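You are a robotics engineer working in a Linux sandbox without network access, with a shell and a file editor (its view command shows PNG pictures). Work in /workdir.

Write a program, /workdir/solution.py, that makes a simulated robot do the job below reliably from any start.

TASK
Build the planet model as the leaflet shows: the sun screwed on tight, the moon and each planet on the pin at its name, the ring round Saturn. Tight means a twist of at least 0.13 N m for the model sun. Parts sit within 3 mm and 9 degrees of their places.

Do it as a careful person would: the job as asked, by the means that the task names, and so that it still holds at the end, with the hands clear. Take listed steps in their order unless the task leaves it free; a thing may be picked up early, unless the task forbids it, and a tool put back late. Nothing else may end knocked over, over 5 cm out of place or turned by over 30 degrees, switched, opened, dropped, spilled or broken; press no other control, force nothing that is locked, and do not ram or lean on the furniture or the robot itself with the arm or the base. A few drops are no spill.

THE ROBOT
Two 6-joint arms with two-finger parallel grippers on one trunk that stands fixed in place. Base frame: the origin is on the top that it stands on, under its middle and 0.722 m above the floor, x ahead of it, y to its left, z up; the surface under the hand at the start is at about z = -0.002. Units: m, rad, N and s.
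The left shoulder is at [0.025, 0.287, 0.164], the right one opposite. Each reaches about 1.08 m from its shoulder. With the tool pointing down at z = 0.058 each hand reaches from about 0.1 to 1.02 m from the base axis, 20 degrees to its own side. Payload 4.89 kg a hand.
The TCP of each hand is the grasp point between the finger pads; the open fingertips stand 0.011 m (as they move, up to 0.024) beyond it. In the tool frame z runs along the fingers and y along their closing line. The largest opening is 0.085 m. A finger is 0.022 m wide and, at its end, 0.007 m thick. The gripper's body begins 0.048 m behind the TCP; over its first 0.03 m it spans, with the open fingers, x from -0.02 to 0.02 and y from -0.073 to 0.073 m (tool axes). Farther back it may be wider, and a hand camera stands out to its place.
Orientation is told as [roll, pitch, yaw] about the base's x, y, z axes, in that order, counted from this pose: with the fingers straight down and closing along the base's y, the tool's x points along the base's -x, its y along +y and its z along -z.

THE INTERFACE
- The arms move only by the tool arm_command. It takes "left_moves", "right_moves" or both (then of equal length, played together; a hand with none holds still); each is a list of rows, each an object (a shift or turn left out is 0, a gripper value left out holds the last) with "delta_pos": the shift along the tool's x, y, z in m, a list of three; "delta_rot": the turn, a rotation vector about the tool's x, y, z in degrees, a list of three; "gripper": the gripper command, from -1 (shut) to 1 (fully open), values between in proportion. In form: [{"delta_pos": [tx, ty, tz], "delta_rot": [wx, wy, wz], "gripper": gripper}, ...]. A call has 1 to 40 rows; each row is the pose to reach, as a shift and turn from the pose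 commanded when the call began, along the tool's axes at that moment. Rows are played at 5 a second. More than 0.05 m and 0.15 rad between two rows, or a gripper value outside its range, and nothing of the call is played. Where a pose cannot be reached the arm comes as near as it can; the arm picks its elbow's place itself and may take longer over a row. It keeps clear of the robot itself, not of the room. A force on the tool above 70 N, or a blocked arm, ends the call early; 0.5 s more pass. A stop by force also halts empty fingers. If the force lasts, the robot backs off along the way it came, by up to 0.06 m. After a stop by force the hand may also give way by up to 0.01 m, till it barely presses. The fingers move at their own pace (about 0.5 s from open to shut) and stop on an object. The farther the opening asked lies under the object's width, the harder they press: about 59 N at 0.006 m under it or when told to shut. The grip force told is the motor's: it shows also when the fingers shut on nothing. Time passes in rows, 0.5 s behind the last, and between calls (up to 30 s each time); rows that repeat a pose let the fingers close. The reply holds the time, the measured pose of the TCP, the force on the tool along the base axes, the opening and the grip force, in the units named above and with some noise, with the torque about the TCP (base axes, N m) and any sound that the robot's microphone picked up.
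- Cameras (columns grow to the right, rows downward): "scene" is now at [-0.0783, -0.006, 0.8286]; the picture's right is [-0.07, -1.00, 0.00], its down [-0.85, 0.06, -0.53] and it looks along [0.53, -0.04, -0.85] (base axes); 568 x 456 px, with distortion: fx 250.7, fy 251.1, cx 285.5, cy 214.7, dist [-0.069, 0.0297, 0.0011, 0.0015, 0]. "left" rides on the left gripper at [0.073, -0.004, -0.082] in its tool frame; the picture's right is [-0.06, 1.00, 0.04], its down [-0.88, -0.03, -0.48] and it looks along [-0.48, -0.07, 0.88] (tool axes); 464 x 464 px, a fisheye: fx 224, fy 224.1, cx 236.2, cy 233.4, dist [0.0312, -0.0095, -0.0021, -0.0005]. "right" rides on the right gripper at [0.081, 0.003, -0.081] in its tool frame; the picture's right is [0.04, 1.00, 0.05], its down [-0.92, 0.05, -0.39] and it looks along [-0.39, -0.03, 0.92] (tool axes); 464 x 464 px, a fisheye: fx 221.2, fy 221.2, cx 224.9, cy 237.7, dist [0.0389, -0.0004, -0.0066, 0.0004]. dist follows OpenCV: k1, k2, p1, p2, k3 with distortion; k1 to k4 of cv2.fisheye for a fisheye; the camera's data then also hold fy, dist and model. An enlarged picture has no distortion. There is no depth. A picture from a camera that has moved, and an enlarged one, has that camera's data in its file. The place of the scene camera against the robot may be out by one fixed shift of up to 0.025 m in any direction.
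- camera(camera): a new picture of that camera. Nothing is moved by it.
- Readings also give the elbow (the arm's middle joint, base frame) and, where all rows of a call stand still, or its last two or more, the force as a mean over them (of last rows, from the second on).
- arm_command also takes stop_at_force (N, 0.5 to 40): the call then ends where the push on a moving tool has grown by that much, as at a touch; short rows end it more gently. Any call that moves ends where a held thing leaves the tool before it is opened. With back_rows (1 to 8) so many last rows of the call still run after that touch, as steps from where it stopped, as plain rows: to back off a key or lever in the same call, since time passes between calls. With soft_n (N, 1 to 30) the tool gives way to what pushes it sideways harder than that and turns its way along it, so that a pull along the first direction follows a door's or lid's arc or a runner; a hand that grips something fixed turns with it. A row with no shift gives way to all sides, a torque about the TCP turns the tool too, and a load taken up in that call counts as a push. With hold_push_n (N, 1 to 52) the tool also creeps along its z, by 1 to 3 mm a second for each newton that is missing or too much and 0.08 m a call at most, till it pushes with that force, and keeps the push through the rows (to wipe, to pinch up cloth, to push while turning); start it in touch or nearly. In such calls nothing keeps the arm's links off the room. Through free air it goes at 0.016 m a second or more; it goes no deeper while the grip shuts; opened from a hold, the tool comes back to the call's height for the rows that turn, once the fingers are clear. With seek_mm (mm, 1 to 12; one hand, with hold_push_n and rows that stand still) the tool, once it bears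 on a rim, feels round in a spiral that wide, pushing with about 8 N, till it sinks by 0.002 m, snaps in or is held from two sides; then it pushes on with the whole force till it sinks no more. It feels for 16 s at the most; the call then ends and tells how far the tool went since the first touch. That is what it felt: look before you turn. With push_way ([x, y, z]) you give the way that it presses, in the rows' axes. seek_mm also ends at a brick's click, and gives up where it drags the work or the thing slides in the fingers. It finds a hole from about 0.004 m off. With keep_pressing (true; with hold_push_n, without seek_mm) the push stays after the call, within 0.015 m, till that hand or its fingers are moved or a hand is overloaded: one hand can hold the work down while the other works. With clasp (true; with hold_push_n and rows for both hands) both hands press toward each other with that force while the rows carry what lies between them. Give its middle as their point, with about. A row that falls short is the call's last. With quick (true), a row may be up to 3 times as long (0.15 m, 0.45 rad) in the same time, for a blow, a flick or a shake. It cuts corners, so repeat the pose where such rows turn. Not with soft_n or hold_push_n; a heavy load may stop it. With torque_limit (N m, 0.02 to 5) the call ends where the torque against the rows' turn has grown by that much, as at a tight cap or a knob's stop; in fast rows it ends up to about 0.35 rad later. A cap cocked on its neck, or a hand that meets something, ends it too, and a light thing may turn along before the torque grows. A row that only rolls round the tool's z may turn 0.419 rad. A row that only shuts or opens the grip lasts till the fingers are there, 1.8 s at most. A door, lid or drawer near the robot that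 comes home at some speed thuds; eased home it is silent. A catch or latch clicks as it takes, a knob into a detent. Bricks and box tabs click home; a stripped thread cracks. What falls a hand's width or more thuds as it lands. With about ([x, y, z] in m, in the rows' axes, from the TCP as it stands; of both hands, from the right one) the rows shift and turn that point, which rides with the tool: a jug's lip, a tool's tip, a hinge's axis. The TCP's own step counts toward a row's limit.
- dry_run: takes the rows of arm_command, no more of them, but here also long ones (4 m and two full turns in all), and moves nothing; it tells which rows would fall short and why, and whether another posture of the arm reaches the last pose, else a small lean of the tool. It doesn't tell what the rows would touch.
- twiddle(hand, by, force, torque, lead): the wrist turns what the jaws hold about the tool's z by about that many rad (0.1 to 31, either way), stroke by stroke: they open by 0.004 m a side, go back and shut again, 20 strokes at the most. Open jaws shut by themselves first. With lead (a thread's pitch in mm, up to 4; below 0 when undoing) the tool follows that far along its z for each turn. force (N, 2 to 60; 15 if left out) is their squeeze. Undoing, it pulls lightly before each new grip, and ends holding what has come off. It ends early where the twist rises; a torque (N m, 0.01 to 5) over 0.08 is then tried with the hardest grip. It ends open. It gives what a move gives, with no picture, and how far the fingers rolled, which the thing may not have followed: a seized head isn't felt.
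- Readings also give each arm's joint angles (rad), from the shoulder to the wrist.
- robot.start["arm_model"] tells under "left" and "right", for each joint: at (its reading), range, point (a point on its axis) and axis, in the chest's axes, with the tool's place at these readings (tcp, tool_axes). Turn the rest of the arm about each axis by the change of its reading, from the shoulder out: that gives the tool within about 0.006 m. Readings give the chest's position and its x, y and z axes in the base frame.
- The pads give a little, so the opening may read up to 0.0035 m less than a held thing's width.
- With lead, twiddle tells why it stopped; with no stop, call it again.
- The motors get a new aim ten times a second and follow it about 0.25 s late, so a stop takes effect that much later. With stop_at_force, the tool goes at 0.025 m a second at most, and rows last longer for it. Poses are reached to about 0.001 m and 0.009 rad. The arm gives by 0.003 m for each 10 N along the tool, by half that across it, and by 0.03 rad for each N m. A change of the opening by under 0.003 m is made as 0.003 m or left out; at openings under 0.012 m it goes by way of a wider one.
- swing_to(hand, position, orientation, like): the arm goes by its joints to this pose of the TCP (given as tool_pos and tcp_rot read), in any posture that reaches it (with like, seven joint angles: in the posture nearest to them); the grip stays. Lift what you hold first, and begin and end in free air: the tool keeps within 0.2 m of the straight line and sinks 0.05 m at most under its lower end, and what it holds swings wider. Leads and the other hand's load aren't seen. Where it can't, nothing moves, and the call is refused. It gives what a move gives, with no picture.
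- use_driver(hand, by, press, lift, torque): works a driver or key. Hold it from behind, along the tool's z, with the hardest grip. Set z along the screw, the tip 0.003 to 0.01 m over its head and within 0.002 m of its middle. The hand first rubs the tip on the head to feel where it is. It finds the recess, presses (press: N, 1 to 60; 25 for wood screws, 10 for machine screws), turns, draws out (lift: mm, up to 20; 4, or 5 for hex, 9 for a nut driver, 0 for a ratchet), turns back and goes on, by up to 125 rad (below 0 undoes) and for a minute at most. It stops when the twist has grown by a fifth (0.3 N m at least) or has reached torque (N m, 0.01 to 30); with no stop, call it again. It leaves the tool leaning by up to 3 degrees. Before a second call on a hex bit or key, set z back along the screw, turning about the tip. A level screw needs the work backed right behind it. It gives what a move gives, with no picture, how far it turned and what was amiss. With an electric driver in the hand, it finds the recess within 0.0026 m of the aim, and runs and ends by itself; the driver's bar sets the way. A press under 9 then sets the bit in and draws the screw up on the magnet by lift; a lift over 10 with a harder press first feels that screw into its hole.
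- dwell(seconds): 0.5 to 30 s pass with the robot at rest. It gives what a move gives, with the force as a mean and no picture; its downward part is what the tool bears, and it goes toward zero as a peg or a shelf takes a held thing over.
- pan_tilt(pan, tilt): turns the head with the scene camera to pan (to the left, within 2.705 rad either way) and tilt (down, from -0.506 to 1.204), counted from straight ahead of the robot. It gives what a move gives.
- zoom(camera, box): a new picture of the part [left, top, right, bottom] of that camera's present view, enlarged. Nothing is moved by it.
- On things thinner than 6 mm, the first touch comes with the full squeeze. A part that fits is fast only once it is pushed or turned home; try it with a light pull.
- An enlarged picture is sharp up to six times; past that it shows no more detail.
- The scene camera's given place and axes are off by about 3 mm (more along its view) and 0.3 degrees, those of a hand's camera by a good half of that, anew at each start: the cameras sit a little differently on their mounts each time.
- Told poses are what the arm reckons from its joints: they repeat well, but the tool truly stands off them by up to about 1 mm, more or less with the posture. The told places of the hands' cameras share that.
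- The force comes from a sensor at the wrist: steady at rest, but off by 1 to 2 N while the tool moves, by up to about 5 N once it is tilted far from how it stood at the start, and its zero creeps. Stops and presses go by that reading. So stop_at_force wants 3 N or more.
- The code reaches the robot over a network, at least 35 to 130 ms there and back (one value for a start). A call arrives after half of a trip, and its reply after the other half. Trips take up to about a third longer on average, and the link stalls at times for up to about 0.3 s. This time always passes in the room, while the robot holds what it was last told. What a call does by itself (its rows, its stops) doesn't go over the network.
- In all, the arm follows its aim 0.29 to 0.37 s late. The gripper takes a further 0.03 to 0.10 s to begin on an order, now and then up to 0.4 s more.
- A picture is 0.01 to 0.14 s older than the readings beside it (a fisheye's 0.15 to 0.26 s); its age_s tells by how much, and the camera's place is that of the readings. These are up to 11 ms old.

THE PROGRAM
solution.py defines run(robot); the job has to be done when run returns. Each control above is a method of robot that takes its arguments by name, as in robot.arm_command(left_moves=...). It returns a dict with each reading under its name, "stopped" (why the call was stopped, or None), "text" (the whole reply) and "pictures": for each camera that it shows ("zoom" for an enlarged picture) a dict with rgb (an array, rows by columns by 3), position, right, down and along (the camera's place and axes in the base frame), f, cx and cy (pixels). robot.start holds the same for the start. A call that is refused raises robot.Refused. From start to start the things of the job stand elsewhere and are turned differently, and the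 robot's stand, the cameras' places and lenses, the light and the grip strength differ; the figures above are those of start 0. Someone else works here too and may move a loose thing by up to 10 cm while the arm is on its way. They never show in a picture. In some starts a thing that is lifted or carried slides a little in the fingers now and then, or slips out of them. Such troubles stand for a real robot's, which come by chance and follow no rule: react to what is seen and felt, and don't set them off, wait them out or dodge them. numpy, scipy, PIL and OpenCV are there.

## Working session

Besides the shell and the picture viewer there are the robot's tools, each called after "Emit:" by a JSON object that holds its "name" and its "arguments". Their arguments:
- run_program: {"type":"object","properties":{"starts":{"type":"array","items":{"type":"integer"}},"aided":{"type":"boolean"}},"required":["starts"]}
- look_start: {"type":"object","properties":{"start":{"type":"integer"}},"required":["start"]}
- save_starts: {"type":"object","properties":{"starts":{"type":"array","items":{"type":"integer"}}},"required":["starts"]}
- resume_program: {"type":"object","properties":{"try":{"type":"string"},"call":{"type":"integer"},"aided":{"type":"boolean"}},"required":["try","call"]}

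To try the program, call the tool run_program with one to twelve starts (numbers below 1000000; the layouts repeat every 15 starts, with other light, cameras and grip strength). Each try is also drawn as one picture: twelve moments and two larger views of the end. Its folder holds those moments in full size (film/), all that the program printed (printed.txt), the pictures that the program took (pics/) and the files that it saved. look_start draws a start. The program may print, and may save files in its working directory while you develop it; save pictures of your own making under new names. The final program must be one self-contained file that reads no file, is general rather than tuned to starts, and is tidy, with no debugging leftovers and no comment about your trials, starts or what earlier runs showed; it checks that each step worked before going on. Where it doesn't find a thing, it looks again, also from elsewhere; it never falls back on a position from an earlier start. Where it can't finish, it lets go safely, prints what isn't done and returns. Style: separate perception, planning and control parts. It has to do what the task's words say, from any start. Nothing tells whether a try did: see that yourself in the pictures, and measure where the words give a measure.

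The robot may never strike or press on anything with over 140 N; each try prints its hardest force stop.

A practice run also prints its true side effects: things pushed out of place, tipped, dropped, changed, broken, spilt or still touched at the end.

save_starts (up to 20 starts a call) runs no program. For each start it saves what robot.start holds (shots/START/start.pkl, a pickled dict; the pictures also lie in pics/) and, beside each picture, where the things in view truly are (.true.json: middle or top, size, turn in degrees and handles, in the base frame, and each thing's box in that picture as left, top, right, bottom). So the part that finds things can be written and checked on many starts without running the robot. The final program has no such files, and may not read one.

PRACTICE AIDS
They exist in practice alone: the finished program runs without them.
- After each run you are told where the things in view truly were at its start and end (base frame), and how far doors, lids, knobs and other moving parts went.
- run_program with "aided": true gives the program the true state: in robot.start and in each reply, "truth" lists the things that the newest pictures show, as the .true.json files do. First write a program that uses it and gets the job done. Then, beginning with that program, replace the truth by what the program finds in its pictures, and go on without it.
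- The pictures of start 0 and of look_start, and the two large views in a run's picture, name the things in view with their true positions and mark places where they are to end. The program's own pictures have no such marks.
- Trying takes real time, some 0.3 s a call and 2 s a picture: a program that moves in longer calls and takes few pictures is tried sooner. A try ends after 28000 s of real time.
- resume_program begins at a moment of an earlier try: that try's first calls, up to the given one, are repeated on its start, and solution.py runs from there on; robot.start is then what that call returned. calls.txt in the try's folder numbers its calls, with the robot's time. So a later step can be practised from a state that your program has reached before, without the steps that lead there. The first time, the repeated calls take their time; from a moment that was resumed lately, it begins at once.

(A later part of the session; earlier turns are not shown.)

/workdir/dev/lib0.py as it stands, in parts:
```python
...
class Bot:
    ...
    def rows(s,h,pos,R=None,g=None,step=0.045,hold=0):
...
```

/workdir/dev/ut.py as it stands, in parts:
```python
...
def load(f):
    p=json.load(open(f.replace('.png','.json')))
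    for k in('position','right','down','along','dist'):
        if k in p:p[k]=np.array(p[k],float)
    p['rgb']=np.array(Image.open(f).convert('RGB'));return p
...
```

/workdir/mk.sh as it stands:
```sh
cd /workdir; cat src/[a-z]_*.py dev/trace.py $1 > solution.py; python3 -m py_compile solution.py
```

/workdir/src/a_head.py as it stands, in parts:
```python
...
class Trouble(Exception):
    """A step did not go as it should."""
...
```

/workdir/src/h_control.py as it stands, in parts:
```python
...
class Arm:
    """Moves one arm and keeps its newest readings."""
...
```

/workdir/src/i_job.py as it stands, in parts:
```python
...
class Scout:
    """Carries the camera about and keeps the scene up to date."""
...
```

Emit:
{"name": "run_program", "arguments": {"starts": [208,209,210,211,212,213,214,215,216,217]}}

```text
start 208: the program ran to its end; ended at 868 s after 471 calls; force stops 0; side effects: none; picture: runs/049_start208/film.png
truly, at the start (base frame, m): model mercury middle [0.189, 0.176, 0.017], turned -118.0 degrees; model venus middle [0.318, 0.151, 0.021], turned 175.0 degrees; model earth middle [0.645, -0.212, 0.022], turned 0.0 degrees; model moon middle [0.645, -0.127, 0.016], turned -87.0 degrees; model mars middle [0.733, -0.201, 0.019], turned 112.0 degrees; long rod middle [0.563, -0.247, 0.047], turned -53.0 degrees; model jupiter middle [0.273, 0.19, 0.031], turned -34.0 degrees; long rod middle [0.213, 0.05, 0.047], turned 0.0 degrees; model saturn middle [0.687, -0.162, 0.027], turned 140.0 degrees; planet ring middle [0.258, 0.117, 0.012], turned 130.0 degrees; short rod middle [0.175, 0.083, 0.033], turned -172.0 degrees; model uranus middle [0.603, -0.176, 0.023], turned -133.0 degrees; short rod middle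 [0.601, -0.279, 0.033], turned 73.0 degrees; model neptune middle [0.223, 0.232, 0.023], turned -101.0 degrees; model sun middle [0.672, -0.267, 0.027], turned -142.0 degrees; planet model base middle [0.427, -0.052, 0.025], turned 140.0 degrees
truly, at the end (base frame, m): model mercury middle [0.513, -0.068, 0.048], turned -155.0 degrees; model venus middle [0.437, -0.124, 0.051], turned 176.0 degrees; model earth middle [0.463, -0.044, 0.052], turned 15.0 degrees; model moon middle [0.465, 0.003, 0.047], turned -129.0 degrees; model mars middle [0.396, -0.085, 0.05], turned 112.0 degrees; long rod middle [0.343, -0.04, 0.049], turned -57.0 degrees; model jupiter middle [0.421, 0.004, 0.104], turned -34.0 degrees; long rod middle [0.421, 0.005, 0.049], turned 1.0 degrees; model saturn middle [0.343, -0.04, 0.099], turned 136.0 degrees; planet ring middle [0.343, -0.04, 0.099], turned 126.0 degrees; short rod middle [0.372, 0.052, 0.035], turned -172.0 degrees; model uranus middle [0.372, 0.052, 0.069], turned -132.0 degrees; short rod middle [0.302, 0.015, 0.035], turned 74.0 degrees; model neptune middle [0.302, 0.015, 0.069], turned -101.0 degrees; model sun middle [0.52, -0.133, 0.065], turned -142.0 degrees; planet model base middle [0.428, -0.054, 0.025], turned 140.0 degrees
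The sun is screwed on with 0.40 N m.
The planet model is built.

start 209: the program ran to its end; ended at 862 s after 464 calls; force stops 0; side effects: none; picture: runs/049_start209/film.png
truly, at the start (base frame, m): model mercury middle [0.629, -0.222, 0.014], turned 8.0 degrees; model venus middle [0.272, 0.178, 0.017], turned -116.0 degrees; model earth middle [0.617, -0.303, 0.018], turned -110.0 degrees; model moon middle [0.232, 0.129, 0.012], turned -40.0 degrees; model mars middle [0.703, -0.305, 0.015], turned -47.0 degrees; long rod middle [0.534, -0.326, 0.042], turned -72.0 degrees; model jupiter middle [0.314, 0.132, 0.027], turned 132.0 degrees; long rod middle [0.238, 0.006, 0.042], turned -166.0 degrees; model saturn middle [0.664, -0.261, 0.023], turned 172.0 degrees; planet ring middle [0.291, 0.064, 0.008], turned 134.0 degrees; short rod middle [0.206, 0.042, 0.029], turned 33.0 degrees; model uranus middle [0.582, -0.264, 0.02], turned 178.0 degrees; short rod middle [0.566, -0.362, 0.029], turned -176.0 degrees; model neptune middle [0.352, 0.088, 0.019], turned -71.0 degrees; model sun middle [0.635, -0.351, 0.023], turned 165.0 degrees; leaflet middle [0.23, -0.314, 0.123], turned 124.0 degrees
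truly, at the end (base frame, m): model mercury middle [0.511, -0.147, 0.044], turned -8.0 degrees; model venus middle [0.429, -0.191, 0.047], turned -117.0 degrees; model earth middle [0.465, -0.118, 0.048], turned -95.0 degrees; model moon middle [0.474, -0.072, 0.042], turned -84.0 degrees; model mars middle [0.396, -0.148, 0.045], turned -46.0 degrees; long rod middle [0.35, -0.098, 0.044], turned -64.0 degrees; model jupiter middle [0.431, -0.064, 0.098], turned 132.0 degrees; long rod middle [0.431, -0.065, 0.044], turned -153.0 degrees; model saturn middle [0.35, -0.099, 0.093], turned 178.0 degrees; planet ring middle [0.351, -0.099, 0.093], turned 140.0 degrees; short rod middle [0.319, -0.04, 0.031], turned 32.0 degrees; model uranus middle [0.391, -0.013, 0.064], turned 171.0 degrees; short rod middle [0.391, -0.013, 0.031], turned -175.0 degrees; model neptune middle [0.319, -0.04, 0.064], turned -102.0 degrees; model sun middle [0.509, -0.21, 0.06], turned 154.0 degrees; planet model base middle [0.43, -0.122, 0.022], turned 132.0 degrees
The sun is screwed on with 0.41 N m.
The planet model is built.

start 210: the program ran to its end; ended at 851 s after 470 calls; force stops 0; side effects: none; picture: runs/049_start210/film.png
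truly, at the start (base frame, m): model mercury middle [0.608, -0.243, 0.021], turned 45.0 degrees; model venus middle [0.351, 0.07, 0.024], turned -82.0 degrees; model earth middle [0.593, -0.322, 0.025], turned 155.0 degrees; model moon middle [0.235, 0.115, 0.019], turned 24.0 degrees; model mars middle [0.676, -0.327, 0.022], turned -71.0 degrees; long rod middle [0.511, -0.341, 0.049], turned 27.0 degrees; model jupiter middle [0.315, 0.114, 0.034], turned 70.0 degrees; long rod middle [0.207, 0.031, 0.049], turned -94.0 degrees; model saturn middle [0.641, -0.283, 0.03], turned 129.0 degrees; planet ring middle [0.288, 0.049, 0.016], turned -65.0 degrees; short rod middle [0.541, -0.377, 0.036], turned 153.0 degrees; model uranus middle [0.56, -0.282, 0.027], turned -149.0 degrees; short rod middle [0.237, -0.006, 0.036], turned 173.0 degrees; model neptune middle [0.277, 0.161, 0.026], turned -135.0 degrees; model sun middle [0.636, -0.386, 0.03], turned -135.0 degrees; planet model base middle [0.418, -0.137, 0.028], turned 129.0 degrees
truly, at the end (base frame, m): model mercury middle [0.496, -0.167, 0.05], turned 30.0 degrees; model venus middle [0.414, -0.206, 0.053], turned -82.0 degrees; model earth middle [0.453, -0.136, 0.054], turned -175.0 degrees; model moon middle [0.463, -0.092, 0.048], turned 78.0 degrees; model mars middle [0.383, -0.163, 0.052], turned -71.0 degrees; long rod middle [0.422, -0.084, 0.05], turned 50.0 degrees; model jupiter middle [0.422, -0.084, 0.102], turned 70.0 degrees; long rod middle [0.342, -0.112, 0.05], turned -93.0 degrees; model saturn middle [0.342, -0.112, 0.098], turned 130.0 degrees; planet ring middle [0.342, -0.112, 0.098], turned -65.0 degrees; short rod middle [0.313, -0.054, 0.038], turned 154.0 degrees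; model uranus middle [0.386, -0.031, 0.07], turned -165.0 degrees; short rod middle [0.386, -0.031, 0.038], turned 174.0 degrees; model neptune middle [0.314, -0.055, 0.069], turned -134.0 degrees; model sun middle [0.491, -0.229, 0.066], turned -57.0 degrees; planet model base middle [0.419, -0.139, 0.028], turned 129.0 degrees
The sun is screwed on with 0.37 N m.
The planet model is built.

start 211: the program ran to its end; ended at 888 s after 479 calls; force stops 0; side effects: none; picture: runs/049_start211/film.png
truly, at the start (base frame, m): model mercury middle [0.23, 0.123, 0.014], turned 36.0 degrees; model venus middle [0.629, -0.311, 0.017], turned 70.0 degrees; model earth middle [0.354, 0.083, 0.018], turned 11.0 degrees; model moon middle [0.64, -0.228, 0.013], turned 151.0 degrees; model mars middle [0.716, -0.311, 0.016], turned -155.0 degrees; long rod middle [0.206, 0.034, 0.043], turned 139.0 degrees; model jupiter middle [0.314, 0.126, 0.028], turned 136.0 degrees; long rod middle [0.239, -0.002, 0.043], turned 108.0 degrees; model saturn middle [0.676, -0.268, 0.024], turned -99.0 degrees; planet ring middle [0.291, 0.056, 0.009], turned -61.0 degrees; short rod middle [0.545, -0.335, 0.03], turned 112.0 degrees; model uranus middle [0.593, -0.271, 0.02], turned -33.0 degrees; short rod middle [0.578, -0.371, 0.03], turned -91.0 degrees; model neptune middle [0.271, 0.173, 0.02], turned 41.0 degrees; model sun middle [0.661, -0.381, 0.024], turned 56.0 degrees; leaflet middle [0.291, -0.386, 0.123], turned 133.0 degrees
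truly, at the end (base frame, m): model mercury middle [0.519, -0.154, 0.045], turned -10.0 degrees; model venus middle [0.437, -0.2, 0.048], turned 93.0 degrees; model earth middle [0.472, -0.125, 0.049], turned -34.0 degrees; model moon middle [0.48, -0.079, 0.043], turned 113.0 degrees; model mars middle [0.402, -0.158, 0.046], turned -154.0 degrees; long rod middle [0.356, -0.107, 0.045], turned 139.0 degrees; model jupiter middle [0.437, -0.072, 0.099], turned 137.0 degrees; long rod middle [0.437, -0.072, 0.045], turned 123.0 degrees; model saturn middle [0.355, -0.107, 0.095], turned -99.0 degrees; planet ring middle [0.356, -0.107, 0.095], turned -62.0 degrees; short rod middle [0.322, -0.048, 0.032], turned 112.0 degrees; model uranus middle [0.395, -0.02, 0.066], turned -32.0 degrees; short rod middle [0.395, -0.02, 0.032], turned -92.0 degrees; model neptune middle [0.322, -0.048, 0.065], turned 41.0 degrees; model sun middle [0.518, -0.219, 0.062], turned -120.0 degrees; planet model base middle [0.437, -0.13, 0.022], turned 133.0 degrees
The sun is screwed on with 0.47 N m.
The planet model is built.

start 212: the program ran to its end; ended at 864 s after 460 calls; force stops 0; side effects: none; picture: runs/049_start212/film.png
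truly, at the start (base frame, m): model mercury middle [0.301, 0.116, 0.019], turned -8.0 degrees; model venus middle [0.67, -0.346, 0.023], turned -161.0 degrees; model earth middle [0.422, 0.067, 0.024], turned -95.0 degrees; model moon middle [0.686, -0.264, 0.018], turned 165.0 degrees; model mars middle [0.757, -0.352, 0.021], turned 60.0 degrees; long rod middle [0.584, -0.364, 0.049], turned -36.0 degrees; model jupiter middle [0.385, 0.114, 0.033], turned 96.0 degrees; long rod middle [0.301, -0.01, 0.049], turned -88.0 degrees; model saturn middle [0.72, -0.306, 0.029], turned 129.0 degrees; planet ring middle [0.358, 0.047, 0.014], turned 136.0 degrees; short rod middle [0.27, 0.028, 0.035], turned 141.0 degrees; model uranus middle [0.636, -0.304, 0.026], turned 44.0 degrees; short rod middle [0.615, -0.403, 0.035], turned -167.0 degrees; model neptune middle [0.345, 0.164, 0.025], turned -91.0 degrees; model sun middle [0.664, -0.427, 0.029], turned 74.0 degrees; leaflet middle [0.272, -0.337, 0.128], turned 138.0 degrees
truly, at the end (base frame, m): model mercury middle [0.57, -0.181, 0.05], turned -53.0 degrees; model venus middle [0.484, -0.221, 0.053], turned -161.0 degrees; model earth middle [0.525, -0.148, 0.054], turned -141.0 degrees; model moon middle [0.536, -0.102, 0.048], turned 151.0 degrees; model mars middle [0.452, -0.176, 0.052], turned 60.0 degrees; long rod middle [0.41, -0.122, 0.05], turned -37.0 degrees; model jupiter middle [0.493, -0.093, 0.105], turned 96.0 degrees; long rod middle [0.493, -0.093, 0.051], turned -81.0 degrees; model saturn middle [0.409, -0.122, 0.101], turned 128.0 degrees; planet ring middle [0.409, -0.122, 0.1], turned 135.0 degrees; short rod middle [0.455, -0.038, 0.037], turned 141.0 degrees; model uranus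 middle [0.455, -0.037, 0.071], turned 44.0 degrees; short rod middle [0.38, -0.061, 0.037], turned -167.0 degrees; model neptune middle [0.38, -0.061, 0.07], turned -89.0 degrees; model sun middle [0.564, -0.245, 0.067], turned 103.0 degrees; planet model base middle [0.489, -0.151, 0.027], turned 129.0 degrees
The sun is screwed on with 0.47 N m.
The planet model is built.

start 213: the program ran to its end; ended at 838 s after 467 calls; force stops 0; side effects: none; picture: runs/049_start213/film.png
truly, at the start (base frame, m): model mercury middle [0.207, 0.142, 0.019], turned -22.0 degrees; model venus middle [0.642, -0.237, 0.022], turned -49.0 degrees; model earth middle [0.331, 0.117, 0.023], turned -101.0 degrees; model moon middle [0.643, -0.155, 0.017], turned 5.0 degrees; model mars middle [0.726, -0.227, 0.02], turned -52.0 degrees; long rod middle [0.192, 0.053, 0.047], turned -133.0 degrees; model jupiter middle [0.683, -0.19, 0.032], turned -129.0 degrees; long rod middle [0.229, 0.021, 0.047], turned -131.0 degrees; model saturn middle [0.288, 0.155, 0.028], turned 60.0 degrees; planet ring middle [0.272, 0.086, 0.013], turned 134.0 degrees; short rod middle [0.562, -0.269, 0.034], turned 163.0 degrees; model uranus middle [0.241, 0.196, 0.024], turned -172.0 degrees; short rod middle [0.599, -0.301, 0.034], turned -85.0 degrees; model neptune middle [0.602, -0.202, 0.024], turned -119.0 degrees; model sun middle [0.682, -0.316, 0.028], turned -111.0 degrees; leaflet middle [0.18, -0.216, 0.128], turned 137.0 degrees
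truly, at the end (base frame, m): model mercury middle [0.518, -0.096, 0.048], turned -8.0 degrees; model venus middle [0.443, -0.15, 0.051], turned -19.0 degrees; model earth middle [0.469, -0.073, 0.052], turned -155.0 degrees; model moon middle [0.472, -0.027, 0.047], turned -29.0 degrees; model mars middle [0.404, -0.112, 0.05], turned -51.0 degrees; long rod middle [0.353, -0.068, 0.049], turned -128.0 degrees; model jupiter middle [0.429, -0.025, 0.102], turned -129.0 degrees; long rod middle [0.429, -0.025, 0.049], turned -124.0 degrees; model saturn middle [0.353, -0.068, 0.098], turned 65.0 degrees; planet ring middle [0.353, -0.068, 0.097], turned 140.0 degrees; short rod middle [0.383, 0.022, 0.036], turned 164.0 degrees; model uranus middle [0.383, 0.021, 0.069], turned -172.0 degrees; short rod middle [0.314, -0.015, 0.036], turned -84.0 degrees; model neptune middle [0.315, -0.015, 0.068], turned -119.0 degrees; model sun middle [0.524, -0.159, 0.065], turned -61.0 degrees; planet model base middle [0.435, -0.082, 0.026], turned 139.0 degrees
The sun is screwed on with 0.64 N m.
The planet model is built.

start 214: the program ran to its end; ended at 790 s after 465 calls; force stops 0; side effects: none; picture: runs/049_start214/film.png
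truly, at the start (base frame, m): model mercury middle [0.153, 0.155, 0.019], turned 113.0 degrees; model venus middle [0.588, -0.228, 0.022], turned -21.0 degrees; model earth middle [0.278, 0.129, 0.023], turned -158.0 degrees; model moon middle [0.589, -0.146, 0.018], turned 32.0 degrees; model mars middle [0.673, -0.219, 0.021], turned 168.0 degrees; long rod middle [0.508, -0.26, 0.048], turned -61.0 degrees; model jupiter middle [0.234, 0.167, 0.032], turned 139.0 degrees; long rod middle [0.544, -0.292, 0.048], turned -132.0 degrees; model saturn middle [0.629, -0.181, 0.028], turned 139.0 degrees; planet ring middle [0.219, 0.098, 0.014], turned 126.0 degrees; short rod middle [0.138, 0.065, 0.035], turned -149.0 degrees; model uranus middle [0.187, 0.209, 0.025], turned 160.0 degrees; short rod middle [0.174, 0.034, 0.035], turned 15.0 degrees; model neptune middle [0.548, -0.193, 0.025], turned 178.0 degrees; model sun middle [0.629, -0.318, 0.029], turned -95.0 degrees; planet model base middle [0.379, -0.07, 0.027], turned 139.0 degrees
truly, at the end (base frame, m): model mercury middle [0.463, -0.085, 0.049], turned 76.0 degrees; model venus middle [0.387, -0.139, 0.052], turned 9.0 degrees; model earth middle [0.414, -0.062, 0.053], turned 161.0 degrees; model moon middle [0.417, -0.016, 0.047], turned -16.0 degrees; model mars middle [0.349, -0.101, 0.051], turned 168.0 degrees; long rod middle [0.374, -0.014, 0.05], turned -63.0 degrees; model jupiter middle [0.374, -0.014, 0.103], turned 139.0 degrees; long rod middle [0.298, -0.056, 0.049], turned -133.0 degrees; model saturn middle [0.298, -0.057, 0.099], turned 138.0 degrees; planet ring middle [0.298, -0.056, 0.098], turned 126.0 degrees; short rod middle [0.259, -0.002, 0.036], turned -149.0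 degrees; model uranus middle [0.329, 0.034, 0.069], turned 175.0 degrees; short rod middle [0.329, 0.034, 0.036], turned 15.0 degrees; model neptune middle [0.26, -0.002, 0.069], turned 178.0 degrees; model sun middle [0.469, -0.149, 0.066], turned 96.0 degrees; planet model base middle [0.38, -0.071, 0.027], turned 139.0 degrees
The sun is screwed on with 0.68 N m.
The planet model is built.

start 215: the program ran to its end; ended at 837 s after 459 calls; force stops 0; side effects: none; picture: runs/049_start215/film.png
truly, at the start (base frame, m): model mercury middle [0.311, 0.083, 0.015], turned 146.0 degrees; model venus middle [0.423, 0.032, 0.018], turned -72.0 degrees; model earth middle [0.638, -0.37, 0.019], turned 6.0 degrees; model moon middle [0.657, -0.293, 0.013], turned -56.0 degrees; model mars middle [0.719, -0.38, 0.016], turned 3.0 degrees; long rod middle [0.555, -0.383, 0.042], turned -107.0 degrees; model jupiter middle [0.39, 0.077, 0.027], turned 53.0 degrees; long rod middle [0.278, 0.002, 0.042], turned 28.0 degrees; model saturn middle [0.687, -0.334, 0.023], turned 126.0 degrees; planet ring middle [0.36, 0.015, 0.01], turned 149.0 degrees; short rod middle [0.305, -0.036, 0.03], turned -72.0 degrees; model uranus middle [0.608, -0.328, 0.02], turned -170.0 degrees; short rod middle [0.583, -0.421, 0.03], turned -92.0 degrees; model neptune middle [0.355, 0.126, 0.02], turned -155.0 degrees; model sun middle [0.642, -0.424, 0.024], turned -13.0 degrees; leaflet middle [0.221, -0.321, 0.124], turned 119.0 degrees
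truly, at the end (base frame, m): model mercury middle [0.551, -0.21, 0.044], turned 102.0 degrees; model venus middle [0.469, -0.244, 0.046], turned -72.0 degrees; model earth middle [0.511, -0.177, 0.047], turned 22.0 degrees; model moon middle [0.523, -0.135, 0.042], turned -82.0 degrees; model mars middle [0.44, -0.2, 0.045], turned 3.0 degrees; long rod middle [0.484, -0.124, 0.044], turned -96.0 degrees; model jupiter middle [0.483, -0.124, 0.095], turned 53.0 degrees; long rod middle [0.403, -0.147, 0.044], turned 28.0 degrees; model saturn middle [0.402, -0.147, 0.091], turned 127.0 degrees; planet ring middle [0.403, -0.147, 0.091], turned 148.0 degrees; short rod middle [0.378, -0.088, 0.031], turned -73.0 degrees; model uranus middle [0.451, -0.069, 0.063], turned -170.0 degrees; short rod middle [0.451, -0.07, 0.031], turned -92.0 degrees; model neptune middle [0.378, -0.088, 0.063], turned -162.0 degrees; model sun middle [0.543, -0.271, 0.059], turned 51.0 degrees; planet model base middle [0.477, -0.179, 0.022], turned 126.0 degrees
The sun is screwed on with 0.47 N m.
The planet model is built.

start 216: the program ran to its end; ended at 4 s after 6 calls; force stops 0; side effects: none; picture: runs/049_start216/film.png
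truly, at the start (base frame, m): model mercury middle [0.214, 0.105, 0.02], turned 31.0 degrees; model venus middle [0.335, 0.083, 0.023], turned -25.0 degrees; model earth middle [0.246, 0.157, 0.024], turned -35.0 degrees; model moon middle [0.642, -0.171, 0.019], turned 175.0 degrees; model mars middle [0.724, -0.239, 0.022], turned -103.0 degrees; long rod middle [0.603, -0.313, 0.048], turned 78.0 degrees; model jupiter middle [0.292, 0.119, 0.033], turned 58.0 degrees; long rod middle [0.239, -0.011, 0.048], turned 149.0 degrees; model saturn middle [0.682, -0.204, 0.029], turned -6.0 degrees; planet ring middle [0.278, 0.052, 0.015], turned 135.0 degrees; short rod middle [0.567, -0.284, 0.035], turned 123.0 degrees; model uranus middle [0.604, -0.217, 0.026], turned 151.0 degrees; short rod middle [0.203, 0.018, 0.035], turned -167.0 degrees; model neptune middle [0.643, -0.25, 0.026], turned 92.0 degrees; model sun middle [0.685, -0.306, 0.03], turned 122.0 degrees; leaflet middle [0.24, -0.268, 0.13], turned 140.0 degrees
truly, at the end (base frame, m): model mercury middle [0.214, 0.105, 0.02], turned 31.0 degrees; model venus middle [0.335, 0.083, 0.023], turned -25.0 degrees; model earth middle [0.246, 0.157, 0.024], turned -35.0 degrees; model moon middle [0.642, -0.171, 0.019], turned 175.0 degrees; model mars middle [0.724, -0.239, 0.022], turned -103.0 degrees; long rod middle [0.603, -0.313, 0.048], turned 78.0 degrees; model jupiter middle [0.292, 0.119, 0.033], turned 58.0 degrees; long rod middle [0.239, -0.011, 0.048], turned 149.0 degrees; model saturn middle [0.682, -0.204, 0.029], turned -6.0 degrees; planet ring middle [0.278, 0.052, 0.015], turned 135.0 degrees; short rod middle [0.567, -0.284, 0.035], turned 123.0 degrees; model uranus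 middle [0.604, -0.217, 0.026], turned 151.0 degrees; short rod middle [0.203, 0.018, 0.035], turned -167.0 degrees; model neptune middle [0.643, -0.25, 0.026], turned 92.0 degrees; model sun middle [0.685, -0.306, 0.03], turned 122.0 degrees; leaflet middle [0.24, -0.268, 0.13], turned 140.0 degrees
Stopped: a move was refused: row 1 steps farther than a row can; nothing moved.
Not mounted: sun, Mercury, Venus, Earth, moon, Mars, the rod of Jupiter, the rod of Saturn, the rod of Uranus, the rod of Neptune, Jupiter, Saturn, Uranus, Neptune, the ring.

start 217: the program ran to its end; ended at 814 s after 459 calls; force stops 0; side effects: none; picture: runs/049_start217/film.png
truly, at the start (base frame, m): model mercury middle [0.299, 0.097, 0.013], turned 66.0 degrees; model venus middle [0.654, -0.341, 0.016], turned 154.0 degrees; model earth middle [0.415, 0.052, 0.017], turned 81.0 degrees; model moon middle [0.669, -0.262, 0.012], turned -2.0 degrees; model mars middle [0.737, -0.346, 0.015], turned 119.0 degrees; long rod middle [0.602, -0.395, 0.041], turned -29.0 degrees; model jupiter middle [0.379, 0.096, 0.026], turned -93.0 degrees; long rod middle [0.27, 0.013, 0.041], turned -3.0 degrees; model saturn middle [0.702, -0.302, 0.022], turned 129.0 degrees; planet ring middle [0.351, 0.032, 0.008], turned 108.0 degrees; short rod middle [0.3, -0.023, 0.028], turned -12.0 degrees; model uranus middle [0.341, 0.143, 0.019], turned 129.0 degrees; short rod middle [0.572, -0.359, 0.028], turned 177.0 degrees; model neptune middle [0.622, -0.301, 0.019], turned -34.0 degrees; model sun middle [0.671, -0.436, 0.023], turned -60.0 degrees; leaflet middle [0.249, -0.343, 0.123], turned 125.0 degrees
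truly, at the end (base frame, m): model mercury middle [0.559, -0.184, 0.042], turned 21.0 degrees; model venus middle [0.478, -0.224, 0.045], turned 154.0 degrees; model earth middle [0.516, -0.154, 0.046], turned 36.0 degrees; model moon middle [0.526, -0.11, 0.041], turned -30.0 degrees; model mars middle [0.447, -0.181, 0.044], turned 119.0 degrees; long rod middle [0.485, -0.101, 0.043], turned -29.0 degrees; model jupiter middle [0.485, -0.102, 0.095], turned -93.0 degrees; long rod middle [0.406, -0.13, 0.043], turned -3.0 degrees; model saturn middle [0.406, -0.13, 0.091], turned 129.0 degrees; planet ring middle [0.406, -0.13, 0.09], turned 109.0 degrees; short rod middle [0.449, -0.049, 0.03], turned -12.0 degrees; model uranus middle [0.449, -0.049, 0.062], turned 121.0 degrees; short rod middle [0.377, -0.072, 0.03], turned 174.0 degrees; model neptune middle [0.377, -0.072, 0.062], turned -35.0 degrees; model sun middle [0.554, -0.246, 0.059], turned 114.0 degrees; planet model base middle [0.482, -0.157, 0.021], turned 129.0 degrees
The sun is screwed on with 0.45 N m.
The planet model is built.
```

```bash
cd /workdir && md5sum solution.py && cat runs/049_start216/calls.txt runs/049_start216/printed.txt | cut -c1-300; cp solution.py /workdir/dev/solution_v049.py
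```

```text
a3241f67f01494a978a036a145af9918  solution.py
1 0.1 s camera
2 0.2 s camera
3 1.2 s arm_command
4 2.4 s arm_command
5 4.0 s arm_command
Stopped: a move was refused: row 1 steps farther than a row can; nothing moved.
Not mounted: sun, Mercury, Venus, Earth, moon, Mars, the rod of Jupiter, the rod of Saturn, the rod of Uranus, the rod of Neptune, Jupiter, Saturn, Uranus, Neptune, the ring.
```

View /workdir/runs/049_start216/film.png

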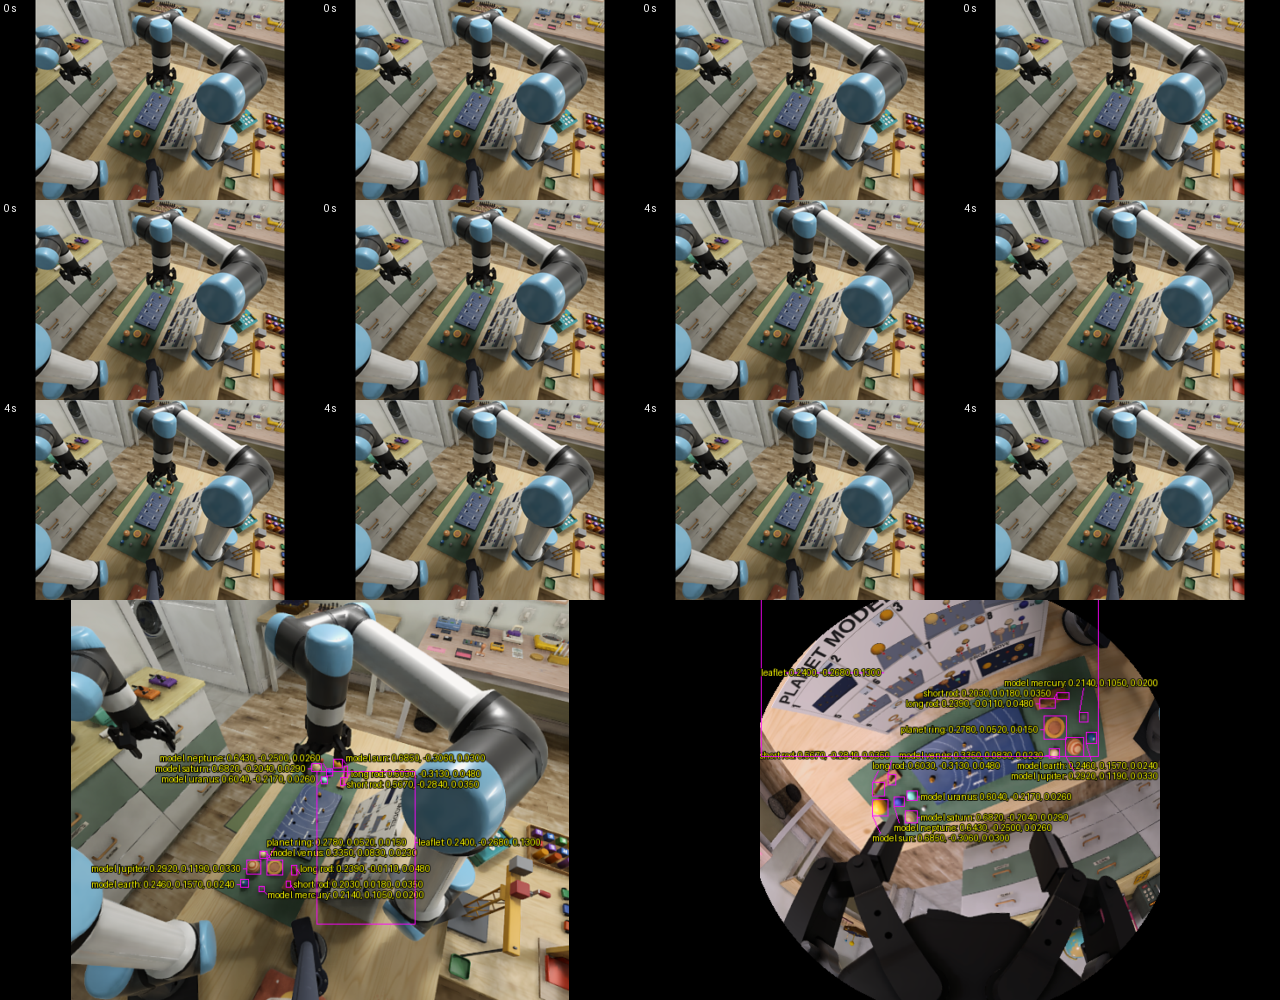

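```bash
cd /workdir && cat > dev/x_first.py <<'E'


def experiment(st, robot):
    for k, v in robot.start.items():
        if k.startswith(('left_', 'right_')): print(k, v)
    play = Arm._play
    def p(self, rows, **o):
        print(self.side, len(rows), np.round(rows[0].get('delta_pos', 0), 4), np.round(rows[0].get('delta_rot', 0), 2), 'pose', self.pose)
        r = play(self, rows, **o)
        print('  ', self.readings['text'].replace('\n', ' | '))
        return r
    Arm._play = p
    def stop(self, *a): raise Trouble('enough')
    Scout.survey = stop
    globals()['spot_base'] = stop
E
sh mk.sh dev/x_first.py; head -8 runs/049_start217/calls.txt
```

```text
1 0.1 s camera
2 0.1 s camera
3 1.2 s arm_command
4 2.6 s arm_command
5 6.5 s arm_command
6 10.5 s arm_command
7 11.6 s dwell
8 11.6 s zoom
```

Emit:
{"name": "run_program", "arguments": {"starts": [216], "aided": true}}

```text
start 216: the program ran to its end; ended at 4 s after 6 calls; force stops 0; side effects: none; picture: runs/050_start216/film.png
truly, at the start (base frame, m): model mercury middle [0.214, 0.105, 0.02], turned 31.0 degrees; model venus middle [0.335, 0.083, 0.023], turned -25.0 degrees; model earth middle [0.246, 0.157, 0.024], turned -35.0 degrees; model moon middle [0.642, -0.171, 0.019], turned 175.0 degrees; model mars middle [0.724, -0.239, 0.022], turned -103.0 degrees; long rod middle [0.603, -0.313, 0.048], turned 78.0 degrees; model jupiter middle [0.292, 0.119, 0.033], turned 58.0 degrees; long rod middle [0.239, -0.011, 0.048], turned 149.0 degrees; model saturn middle [0.682, -0.204, 0.029], turned -6.0 degrees; planet ring middle [0.278, 0.052, 0.015], turned 135.0 degrees; short rod middle [0.567, -0.284, 0.035], turned 123.0 degrees; model uranus middle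 [0.604, -0.217, 0.026], turned 151.0 degrees; short rod middle [0.203, 0.018, 0.035], turned -167.0 degrees; model neptune middle [0.643, -0.25, 0.026], turned 92.0 degrees; model sun middle [0.685, -0.306, 0.03], turned 122.0 degrees; leaflet middle [0.24, -0.268, 0.13], turned 140.0 degrees
truly, at the end (base frame, m): model mercury middle [0.214, 0.105, 0.02], turned 31.0 degrees; model venus middle [0.335, 0.083, 0.023], turned -25.0 degrees; model earth middle [0.246, 0.157, 0.024], turned -35.0 degrees; model moon middle [0.642, -0.171, 0.019], turned 175.0 degrees; model mars middle [0.724, -0.239, 0.022], turned -103.0 degrees; long rod middle [0.603, -0.313, 0.048], turned 78.0 degrees; model jupiter middle [0.292, 0.119, 0.033], turned 58.0 degrees; long rod middle [0.239, -0.011, 0.048], turned 149.0 degrees; model saturn middle [0.682, -0.204, 0.029], turned -6.0 degrees; planet ring middle [0.278, 0.052, 0.015], turned 135.0 degrees; short rod middle [0.567, -0.284, 0.035], turned 123.0 degrees; model uranus middle [0.604, -0.217, 0.026], turned 151.0 degrees; short rod middle [0.203, 0.018, 0.035], turned -167.0 degrees; model neptune middle [0.643, -0.25, 0.026], turned 92.0 degrees; model sun middle [0.685, -0.306, 0.03], turned 122.0 degrees; leaflet middle [0.24, -0.268, 0.13], turned 140.0 degrees
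: 2.4 | left_tool_pos: [0.5608, 0.2892, 0.3601] | left_tcp_rot: [0.0, -0.002, 0.0] | left_contact_force: [-0.1, 0.6, 0.1] | left_ft_torque: [-0.06, 0.02, -0.01] | left_gripper_width: 0.0851 | left_gripper_force: 0.1 | left_joint angles: [-0.007, 0.017, 0.0, 1.518, 1.539, 1.571, -0.005] | left_elbow: [0.068, 0.4131, 0.589] | right_tool_pos: [0.3597, -0.1462, 0.3604] | right_tcp_rot: [0.0, 0.0, 0.002] | right_contact_force: [0.3, 0.0, -0.8] | right_ft_torque: [0.0, 0.04, 0.0] | right_gripper_width: 0.0851 | right_gripper_force: 0.1 | right_joint angles: [0.403, 0.218, 0.0, 1.293, 4.651, -1.571, -2.738] | right_elbow: [0.1419, -0.3769, 0.5789] | left joints allow a turn about the tool's z of: [2.967, -2.967] | chest position: [-0.0002, 0.0001, 0.1639] | chest axes: [[1.0, 0.0, 0.0], [0.0, 1.0, 0.0], [0.0, 0.0, 1.0]] | head pan, tilt: [-0.281, 0.974]
right 40 [ 0.0006  0.0006 -0.0071] [-0.63 -1.16 -6.02] pose Pose(pos=array([ 0.3596, -0.1462,  0.3605]), yaw=np.float64(-6.2811853071795865), lean=array([ 0., -0.,  0.]))
   time: 4.0 | left_tool_pos: [0.5608, 0.2891, 0.3599] | left_tcp_rot: [0.0, 0.0, 0.0] | left_contact_force: [-0.3, 0.2, -0.1] | left_ft_torque: [0.0, -0.01, -0.02] | left_gripper_width: 0.0851 | left_gripper_force: 0.2 | left_joint angles: [-0.007, 0.019, 0.0, 1.518, 1.538, 1.571, -0.005] | left_elbow: [0.068, 0.4131, 0.589] | right_tool_pos: [0.3573, -0.1435, 0.3822] | right_tcp_rot: [0.012, -0.066, 0.324] | right_contact_force: [0.2, -0.2, -1.0] | right_ft_torque: [0.03, 0.02, -0.01] | right_gripper_width: 0.0851 | right_gripper_force: 0.1 | right_joint angles: [0.408, 0.183, 0.0, 1.264, 4.657, -1.564, -3.058] | right_elbow: [0.1281, -0.383, 0.582] | right hand out of reach, approached as far as the arm can: row 4 (row 4: joint 6 at its end (1 is at the shoulder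); short by 0.006 m and 0.105 rad) | right joints allow a turn about the tool's z of: [6.109, 0.0] | chest position: [-0.0002, 0.0001, 0.1639] | chest axes: [[1.0, 0.0, 0.0], [0.0, 1.0, 0.0], [0.0, 0.0, 1.0]] | head pan, tilt: [-0.281, 0.974]
right 25 [-0.0026  0.0295 -0.2682] [-61.38 -12.03 121.35] pose Pose(pos=array([ 0.3573, -0.1435,  0.3822]), yaw=np.float64(-5.958789158620329), lean=array([ 0.03239471, -0.05873988,  0.        ]))
Stopped: a move was refused: row 1 steps farther than a row can; nothing moved.
Not mounted: sun, Mercury, Venus, Earth, moon, Mars, the rod of Jupiter, the rod of Saturn, the rod of Uranus, the rod of Neptune, Jupiter, Saturn, Uranus, Neptune, the ring.
```

```bash
cd /workdir && cat > dev/post.py <<'E'
import pickle,glob,numpy as np
np.set_printoptions(precision=3,suppress=True,linewidth=200)
A={}
for f in glob.glob('/workdir/shots/*/start.pkl'):
    d=pickle.load(open(f,'rb')); A[int(f.split('/')[-2])]={k:v for k,v in d.items() if k!='pictures'}
print(len(A))
for s in ('left','right'):
    J=np.array([A[k][s+'_joint angles'] for k in sorted(A)]); P=np.array([A[k][s+'_tool_pos']+A[k][s+'_tcp_rot'] for k in sorted(A)])
    print(s,J.min(0),J.max(0));print(P.min(0),P.max(0))
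    for k,j,p in zip(sorted(A),J,P):
        if abs(j[5]-1.57)>0.1 or abs(j[6]-j[0])>0.1 or j[3]<0.3 or abs(j[4]-j[1]-j[3])>0.1: print('  odd',k,j,p)
k=min(A)
for s in ('left','right'):
    for a,b in A[k]['arm_model'][s].items(): print(s,a,np.array(b).tolist())
E
python3 dev/post.py; head -c 900 runs/050_start216/printed.txt
```

```text
80
left [-0.372 -0.501  0.     1.251  1.541  1.569 -0.372] [0.414 0.45  0.    2.402 1.902 1.573 0.412]
[ 0.327  0.055  0.167 -0.002 -0.002 -0.003] [0.677 0.471 0.356 0.002 0.004 0.004]
right [-0.126 -0.62   0.     1.208  1.475 -1.573 -2.681] [0.461 0.293 0.    2.4   4.643 1.576 0.449]
[ 0.288 -0.339  0.168 -0.005 -0.484 -0.033] [ 0.589 -0.059  0.357  0.134  0.004  0.004]
  odd 98 [ 0.25  -0.567  0.     2.36   2.292  1.571  0.25 ] [ 0.373 -0.202  0.272  0.134 -0.484 -0.033]
  odd 111 [ 0.461  0.293  0.     1.208  4.643 -1.573 -2.681] [ 0.371 -0.116  0.356 -0.002  0.     0.002]
left at [0.2597, 0.11153, 0.0, 1.66347, 1.77413, 1.56992, 0.25813]
left range [[-2.96706, 2.96706], [-1.65806, 1.95477], [0.0, 0.0], [0.03491, 2.86234], [-1.15192, 4.76475], [-2.96706, 2.96706], [-3.05433, 3.05433]]
left point [[0.06, 0.42, 0.0], [0.0246, 0.2866, 0.0], [0.0246, 0.2866, 0.0], [0.1039, 0.4011, 0.4224], [0.4749, 0.3025, 0.3429], [0.4423, 0.1798, 0.3429], [0.5388, 0.154, 0.2429]]
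left axis [[0.0, 0.0, -1.0], [0.2568, 0.9665, 0.0], [0.0, 0.0, 0.0], [0.2568, 0.9665, 0.0], [-0.2568, -0.9665, 0.0], [0.9665, -0.2568, -0.0008], [0.001, 0.0007, 1.0]]
left slides [False, False, False, False, False, False, False]
left tcp [0.5387, 0.1539, 0.1008]
left tool_axes [[-1.0, 0.0017, 0.001], [0.0017, 1.0, -0.0007], [-0.001, -0.0007, -1.0]]
right at [0.1583, -0.23911, 0.0, 2.01935, 1.78181, 1.5687, 0.15882]
right range [[-2.96706, 2.96706], [-1.65806, 1.95477], [0.0, 0.0], [0.03491, 2.86234], [-1.15192, 4.76475], [-2.96706, 2.96706], [-3.05433, 3.05433]]
right point [[0.06, -0.42, 0.0], [0.0382, -0.2837, 0.0], [0.0382, -0.2837, 0.0], [-0.0405, -0.429, 0.4129], [0.3381, -0.3685, 0.3315], [0.3181, -0.2431, 0.3315], [0.417, -0.2271, 0.2316]]
right axis [[0.0, 0.0, 1.0], [-0.1577, 0.9875, 0.0], [0.0, 0.0, 0.0], [-0.1577, 0.9875, 0.0], [0.1577, -0.9875, 0.0], [-0.9875, -0.1577, -0.0016], [0.0012, 0.0024, -1.0]]
right slides [False, False, False, False, False, False, False]
right tcp [0.4171, -0.2267, 0.0896]
right tool_axes [[-1.0, 0.0005, -0.0012], [0.0005, 1.0, 0.0024], [0.0012, 0.0024, -1.0]]
left_tool_pos [0.5608, 0.2893, 0.3176]
left_tcp_rot [0.0, 0.0, 0.0]
left_contact_force [0.0, 0.0, 0.0]
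left_ft_torque [0.0, 0.0, 0.0]
left_gripper_width 0.0851
left_gripper_force 0.1
left_joint angles [-0.005, 0.021, 0.0, 1.625, 1.646, 1.571, -0.005]
left_elbow [0.0688, 0.413, 0.5891]
right_tool_pos [0.3594, -0.146, 0.3562]
right_tcp_rot [0.0, 0.0, 0.002]
right_contact_force [0.0, 0.0, 0.0]
right_ft_torque [0.0, 0.0, 0.0]
right_gripper_width 0.0851
right_gripper_force 0.1
right_joint angles [0.403, 0.218, 0.0, 1.304, 4.662, -1.571, -2.738]
right_elbow [0.1419, -0.3769, 0.5789]
right 1 [ 0.      0.     -0.0038] [0. 0. 0.] pose Pose(pos=array([ 0.3594, -0.146 ,  0.3562]), yaw=np.float64(-6.2811853071795865), lean=array([ 0., -0.,  0.]))
   time: 1.2 | left_tool_pos: [0.5608, 0.2893, 0.3175] | left_tcp_rot: [0.0, 0.0, 0.0] | left_contact_force: [-0.1, 0.1, 0.0] | left_ft_torque: [-0.01, -0.
```

Emit:
{"name": "save_starts", "arguments": {"starts": [216,1000,1001,1002,1003,1004,1005,1006,1007,1008,1009,1010,1011,1012,1013,1014,1015,1016,1017,1018]}}

```text
shots/216: start.pkl, pics/000_scene.true.json, pics/000_right.true.json, pics/000_left.true.json
shots/1000: start.pkl, pics/000_scene.true.json, pics/000_right.true.json, pics/000_left.true.json
shots/1001: start.pkl, pics/000_scene.true.json, pics/000_right.true.json, pics/000_left.true.json
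shots/1002: start.pkl, pics/000_scene.true.json, pics/000_right.true.json, pics/000_left.true.json
shots/1003: start.pkl, pics/000_scene.true.json, pics/000_right.true.json, pics/000_left.true.json
shots/1004: start.pkl, pics/000_scene.true.json, pics/000_right.true.json, pics/000_left.true.json
shots/1005: start.pkl, pics/000_scene.true.json, pics/000_right.true.json, pics/000_left.true.json
shots/1006: start.pkl, pics/000_scene.true.json, pics/000_right.true.json, pics/000_left.true.json
shots/1007: start.pkl, pics/000_scene.true.json, pics/000_right.true.json, pics/000_left.true.json
shots/1008: start.pkl, pics/000_scene.true.json, pics/000_right.true.json, pics/000_left.true.json
shots/1009: start.pkl, pics/000_scene.true.json, pics/000_right.true.json, pics/000_left.true.json
shots/1010: start.pkl, pics/000_scene.true.json, pics/000_right.true.json, pics/000_left.true.json
shots/1011: start.pkl, pics/000_scene.true.json, pics/000_right.true.json, pics/000_left.true.json
shots/1012: start.pkl, pics/000_scene.true.json, pics/000_right.true.json, pics/000_left.true.json
shots/1013: start.pkl, pics/000_scene.true.json, pics/000_right.true.json, pics/000_left.true.json
shots/1014: start.pkl, pics/000_scene.true.json, pics/000_right.true.json, pics/000_left.true.json
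shots/1015: start.pkl, pics/000_scene.true.json, pics/000_right.true.json, pics/000_left.true.json
shots/1016: start.pkl, pics/000_scene.true.json, pics/000_right.true.json, pics/000_left.true.json
shots/1017: start.pkl, pics/000_scene.true.json, pics/000_right.true.json, pics/000_left.true.json
shots/1018: start.pkl, pics/000_scene.true.json, pics/000_right.true.json, pics/000_left.true.json
```

Emit:
{"name": "save_starts", "arguments": {"starts": [1019,1020,1021,1022,1023,1024,1025,1026,1027,1028,1029,1030,1031,1032,1033,1034,1035,1036,1037,1038]}}

```text
shots/1019: start.pkl, pics/000_scene.true.json, pics/000_right.true.json, pics/000_left.true.json
shots/1020: start.pkl, pics/000_scene.true.json, pics/000_right.true.json, pics/000_left.true.json
shots/1021: start.pkl, pics/000_scene.true.json, pics/000_right.true.json, pics/000_left.true.json
shots/1022: start.pkl, pics/000_scene.true.json, pics/000_right.true.json, pics/000_left.true.json
shots/1023: start.pkl, pics/000_scene.true.json, pics/000_right.true.json, pics/000_left.true.json
shots/1024: start.pkl, pics/000_scene.true.json, pics/000_right.true.json, pics/000_left.true.json
shots/1025: start.pkl, pics/000_scene.true.json, pics/000_right.true.json, pics/000_left.true.json
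shots/1026: start.pkl, pics/000_scene.true.json, pics/000_right.true.json, pics/000_left.true.json
shots/1027: start.pkl, pics/000_scene.true.json, pics/000_right.true.json, pics/000_left.true.json
shots/1028: start.pkl, pics/000_scene.true.json, pics/000_right.true.json, pics/000_left.true.json
shots/1029: start.pkl, pics/000_scene.true.json, pics/000_right.true.json, pics/000_left.true.json
shots/1030: start.pkl, pics/000_scene.true.json, pics/000_right.true.json, pics/000_left.true.json
shots/1031: start.pkl, pics/000_scene.true.json, pics/000_right.true.json, pics/000_left.true.json
shots/1032: start.pkl, pics/000_scene.true.json, pics/000_right.true.json, pics/000_left.true.json
shots/1033: start.pkl, pics/000_scene.true.json, pics/000_right.true.json, pics/000_left.true.json
shots/1034: start.pkl, pics/000_scene.true.json, pics/000_right.true.json, pics/000_left.true.json
shots/1035: start.pkl, pics/000_scene.true.json, pics/000_right.true.json, pics/000_left.true.json
shots/1036: start.pkl, pics/000_scene.true.json, pics/000_right.true.json, pics/000_left.true.json
shots/1037: start.pkl, pics/000_scene.true.json, pics/000_right.true.json, pics/000_left.true.json
shots/1038: start.pkl, pics/000_scene.true.json, pics/000_right.true.json, pics/000_left.true.json
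```

Emit:
{"name": "save_starts", "arguments": {"starts": [1039,1040,1041,1042,1043,1044,1045,1046,1047,1048,1049,1050,1051,1052,1053,1054,1055,1056,1057,1058]}}

```text
shots/1039: start.pkl, pics/000_scene.true.json, pics/000_right.true.json, pics/000_left.true.json
shots/1040: start.pkl, pics/000_scene.true.json, pics/000_right.true.json, pics/000_left.true.json
shots/1041: start.pkl, pics/000_scene.true.json, pics/000_right.true.json, pics/000_left.true.json
shots/1042: start.pkl, pics/000_scene.true.json, pics/000_right.true.json, pics/000_left.true.json
shots/1043: start.pkl, pics/000_scene.true.json, pics/000_right.true.json, pics/000_left.true.json
shots/1044: start.pkl, pics/000_scene.true.json, pics/000_right.true.json, pics/000_left.true.json
shots/1045: start.pkl, pics/000_scene.true.json, pics/000_right.true.json, pics/000_left.true.json
shots/1046: start.pkl, pics/000_scene.true.json, pics/000_right.true.json, pics/000_left.true.json
shots/1047: start.pkl, pics/000_scene.true.json, pics/000_right.true.json, pics/000_left.true.json
shots/1048: start.pkl, pics/000_scene.true.json, pics/000_right.true.json, pics/000_left.true.json
shots/1049: start.pkl, pics/000_scene.true.json, pics/000_right.true.json, pics/000_left.true.json
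shots/1050: start.pkl, pics/000_scene.true.json, pics/000_right.true.json, pics/000_left.true.json
shots/1051: start.pkl, pics/000_scene.true.json, pics/000_right.true.json, pics/000_left.true.json
shots/1052: start.pkl, pics/000_scene.true.json, pics/000_right.true.json, pics/000_left.true.json
shots/1053: start.pkl, pics/000_scene.true.json, pics/000_right.true.json, pics/000_left.true.json
shots/1054: start.pkl, pics/000_scene.true.json, pics/000_right.true.json, pics/000_left.true.json
shots/1055: start.pkl, pics/000_scene.true.json, pics/000_right.true.json, pics/000_left.true.json
shots/1056: start.pkl, pics/000_scene.true.json, pics/000_right.true.json, pics/000_left.true.json
shots/1057: start.pkl, pics/000_scene.true.json, pics/000_right.true.json, pics/000_left.true.json
shots/1058: start.pkl, pics/000_scene.true.json, pics/000_right.true.json, pics/000_left.true.json
```

Emit:
{"name": "save_starts", "arguments": {"starts": [1059,1060,1061,1062,1063,1064,1065,1066,1067,1068,1069,1070,1071,1072,1073,1074,1075,1076,1077,1078]}}

```text
shots/1059: start.pkl, pics/000_scene.true.json, pics/000_right.true.json, pics/000_left.true.json
shots/1060: start.pkl, pics/000_scene.true.json, pics/000_right.true.json, pics/000_left.true.json
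shots/1061: start.pkl, pics/000_scene.true.json, pics/000_right.true.json, pics/000_left.true.json
shots/1062: start.pkl, pics/000_scene.true.json, pics/000_right.true.json, pics/000_left.true.json
shots/1063: start.pkl, pics/000_scene.true.json, pics/000_right.true.json, pics/000_left.true.json
shots/1064: start.pkl, pics/000_scene.true.json, pics/000_right.true.json, pics/000_left.true.json
shots/1065: start.pkl, pics/000_scene.true.json, pics/000_right.true.json, pics/000_left.true.json
shots/1066: start.pkl, pics/000_scene.true.json, pics/000_right.true.json, pics/000_left.true.json
shots/1067: start.pkl, pics/000_scene.true.json, pics/000_right.true.json, pics/000_left.true.json
shots/1068: start.pkl, pics/000_scene.true.json, pics/000_right.true.json, pics/000_left.true.json
shots/1069: start.pkl, pics/000_scene.true.json, pics/000_right.true.json, pics/000_left.true.json
shots/1070: start.pkl, pics/000_scene.true.json, pics/000_right.true.json, pics/000_left.true.json
shots/1071: start.pkl, pics/000_scene.true.json, pics/000_right.true.json, pics/000_left.true.json
shots/1072: start.pkl, pics/000_scene.true.json, pics/000_right.true.json, pics/000_left.true.json
shots/1073: start.pkl, pics/000_scene.true.json, pics/000_right.true.json, pics/000_left.true.json
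shots/1074: start.pkl, pics/000_scene.true.json, pics/000_right.true.json, pics/000_left.true.json
shots/1075: start.pkl, pics/000_scene.true.json, pics/000_right.true.json, pics/000_left.true.json
shots/1076: start.pkl, pics/000_scene.true.json, pics/000_right.true.json, pics/000_left.true.json
shots/1077: start.pkl, pics/000_scene.true.json, pics/000_right.true.json, pics/000_left.true.json
shots/1078: start.pkl, pics/000_scene.true.json, pics/000_right.true.json, pics/000_left.true.json
```

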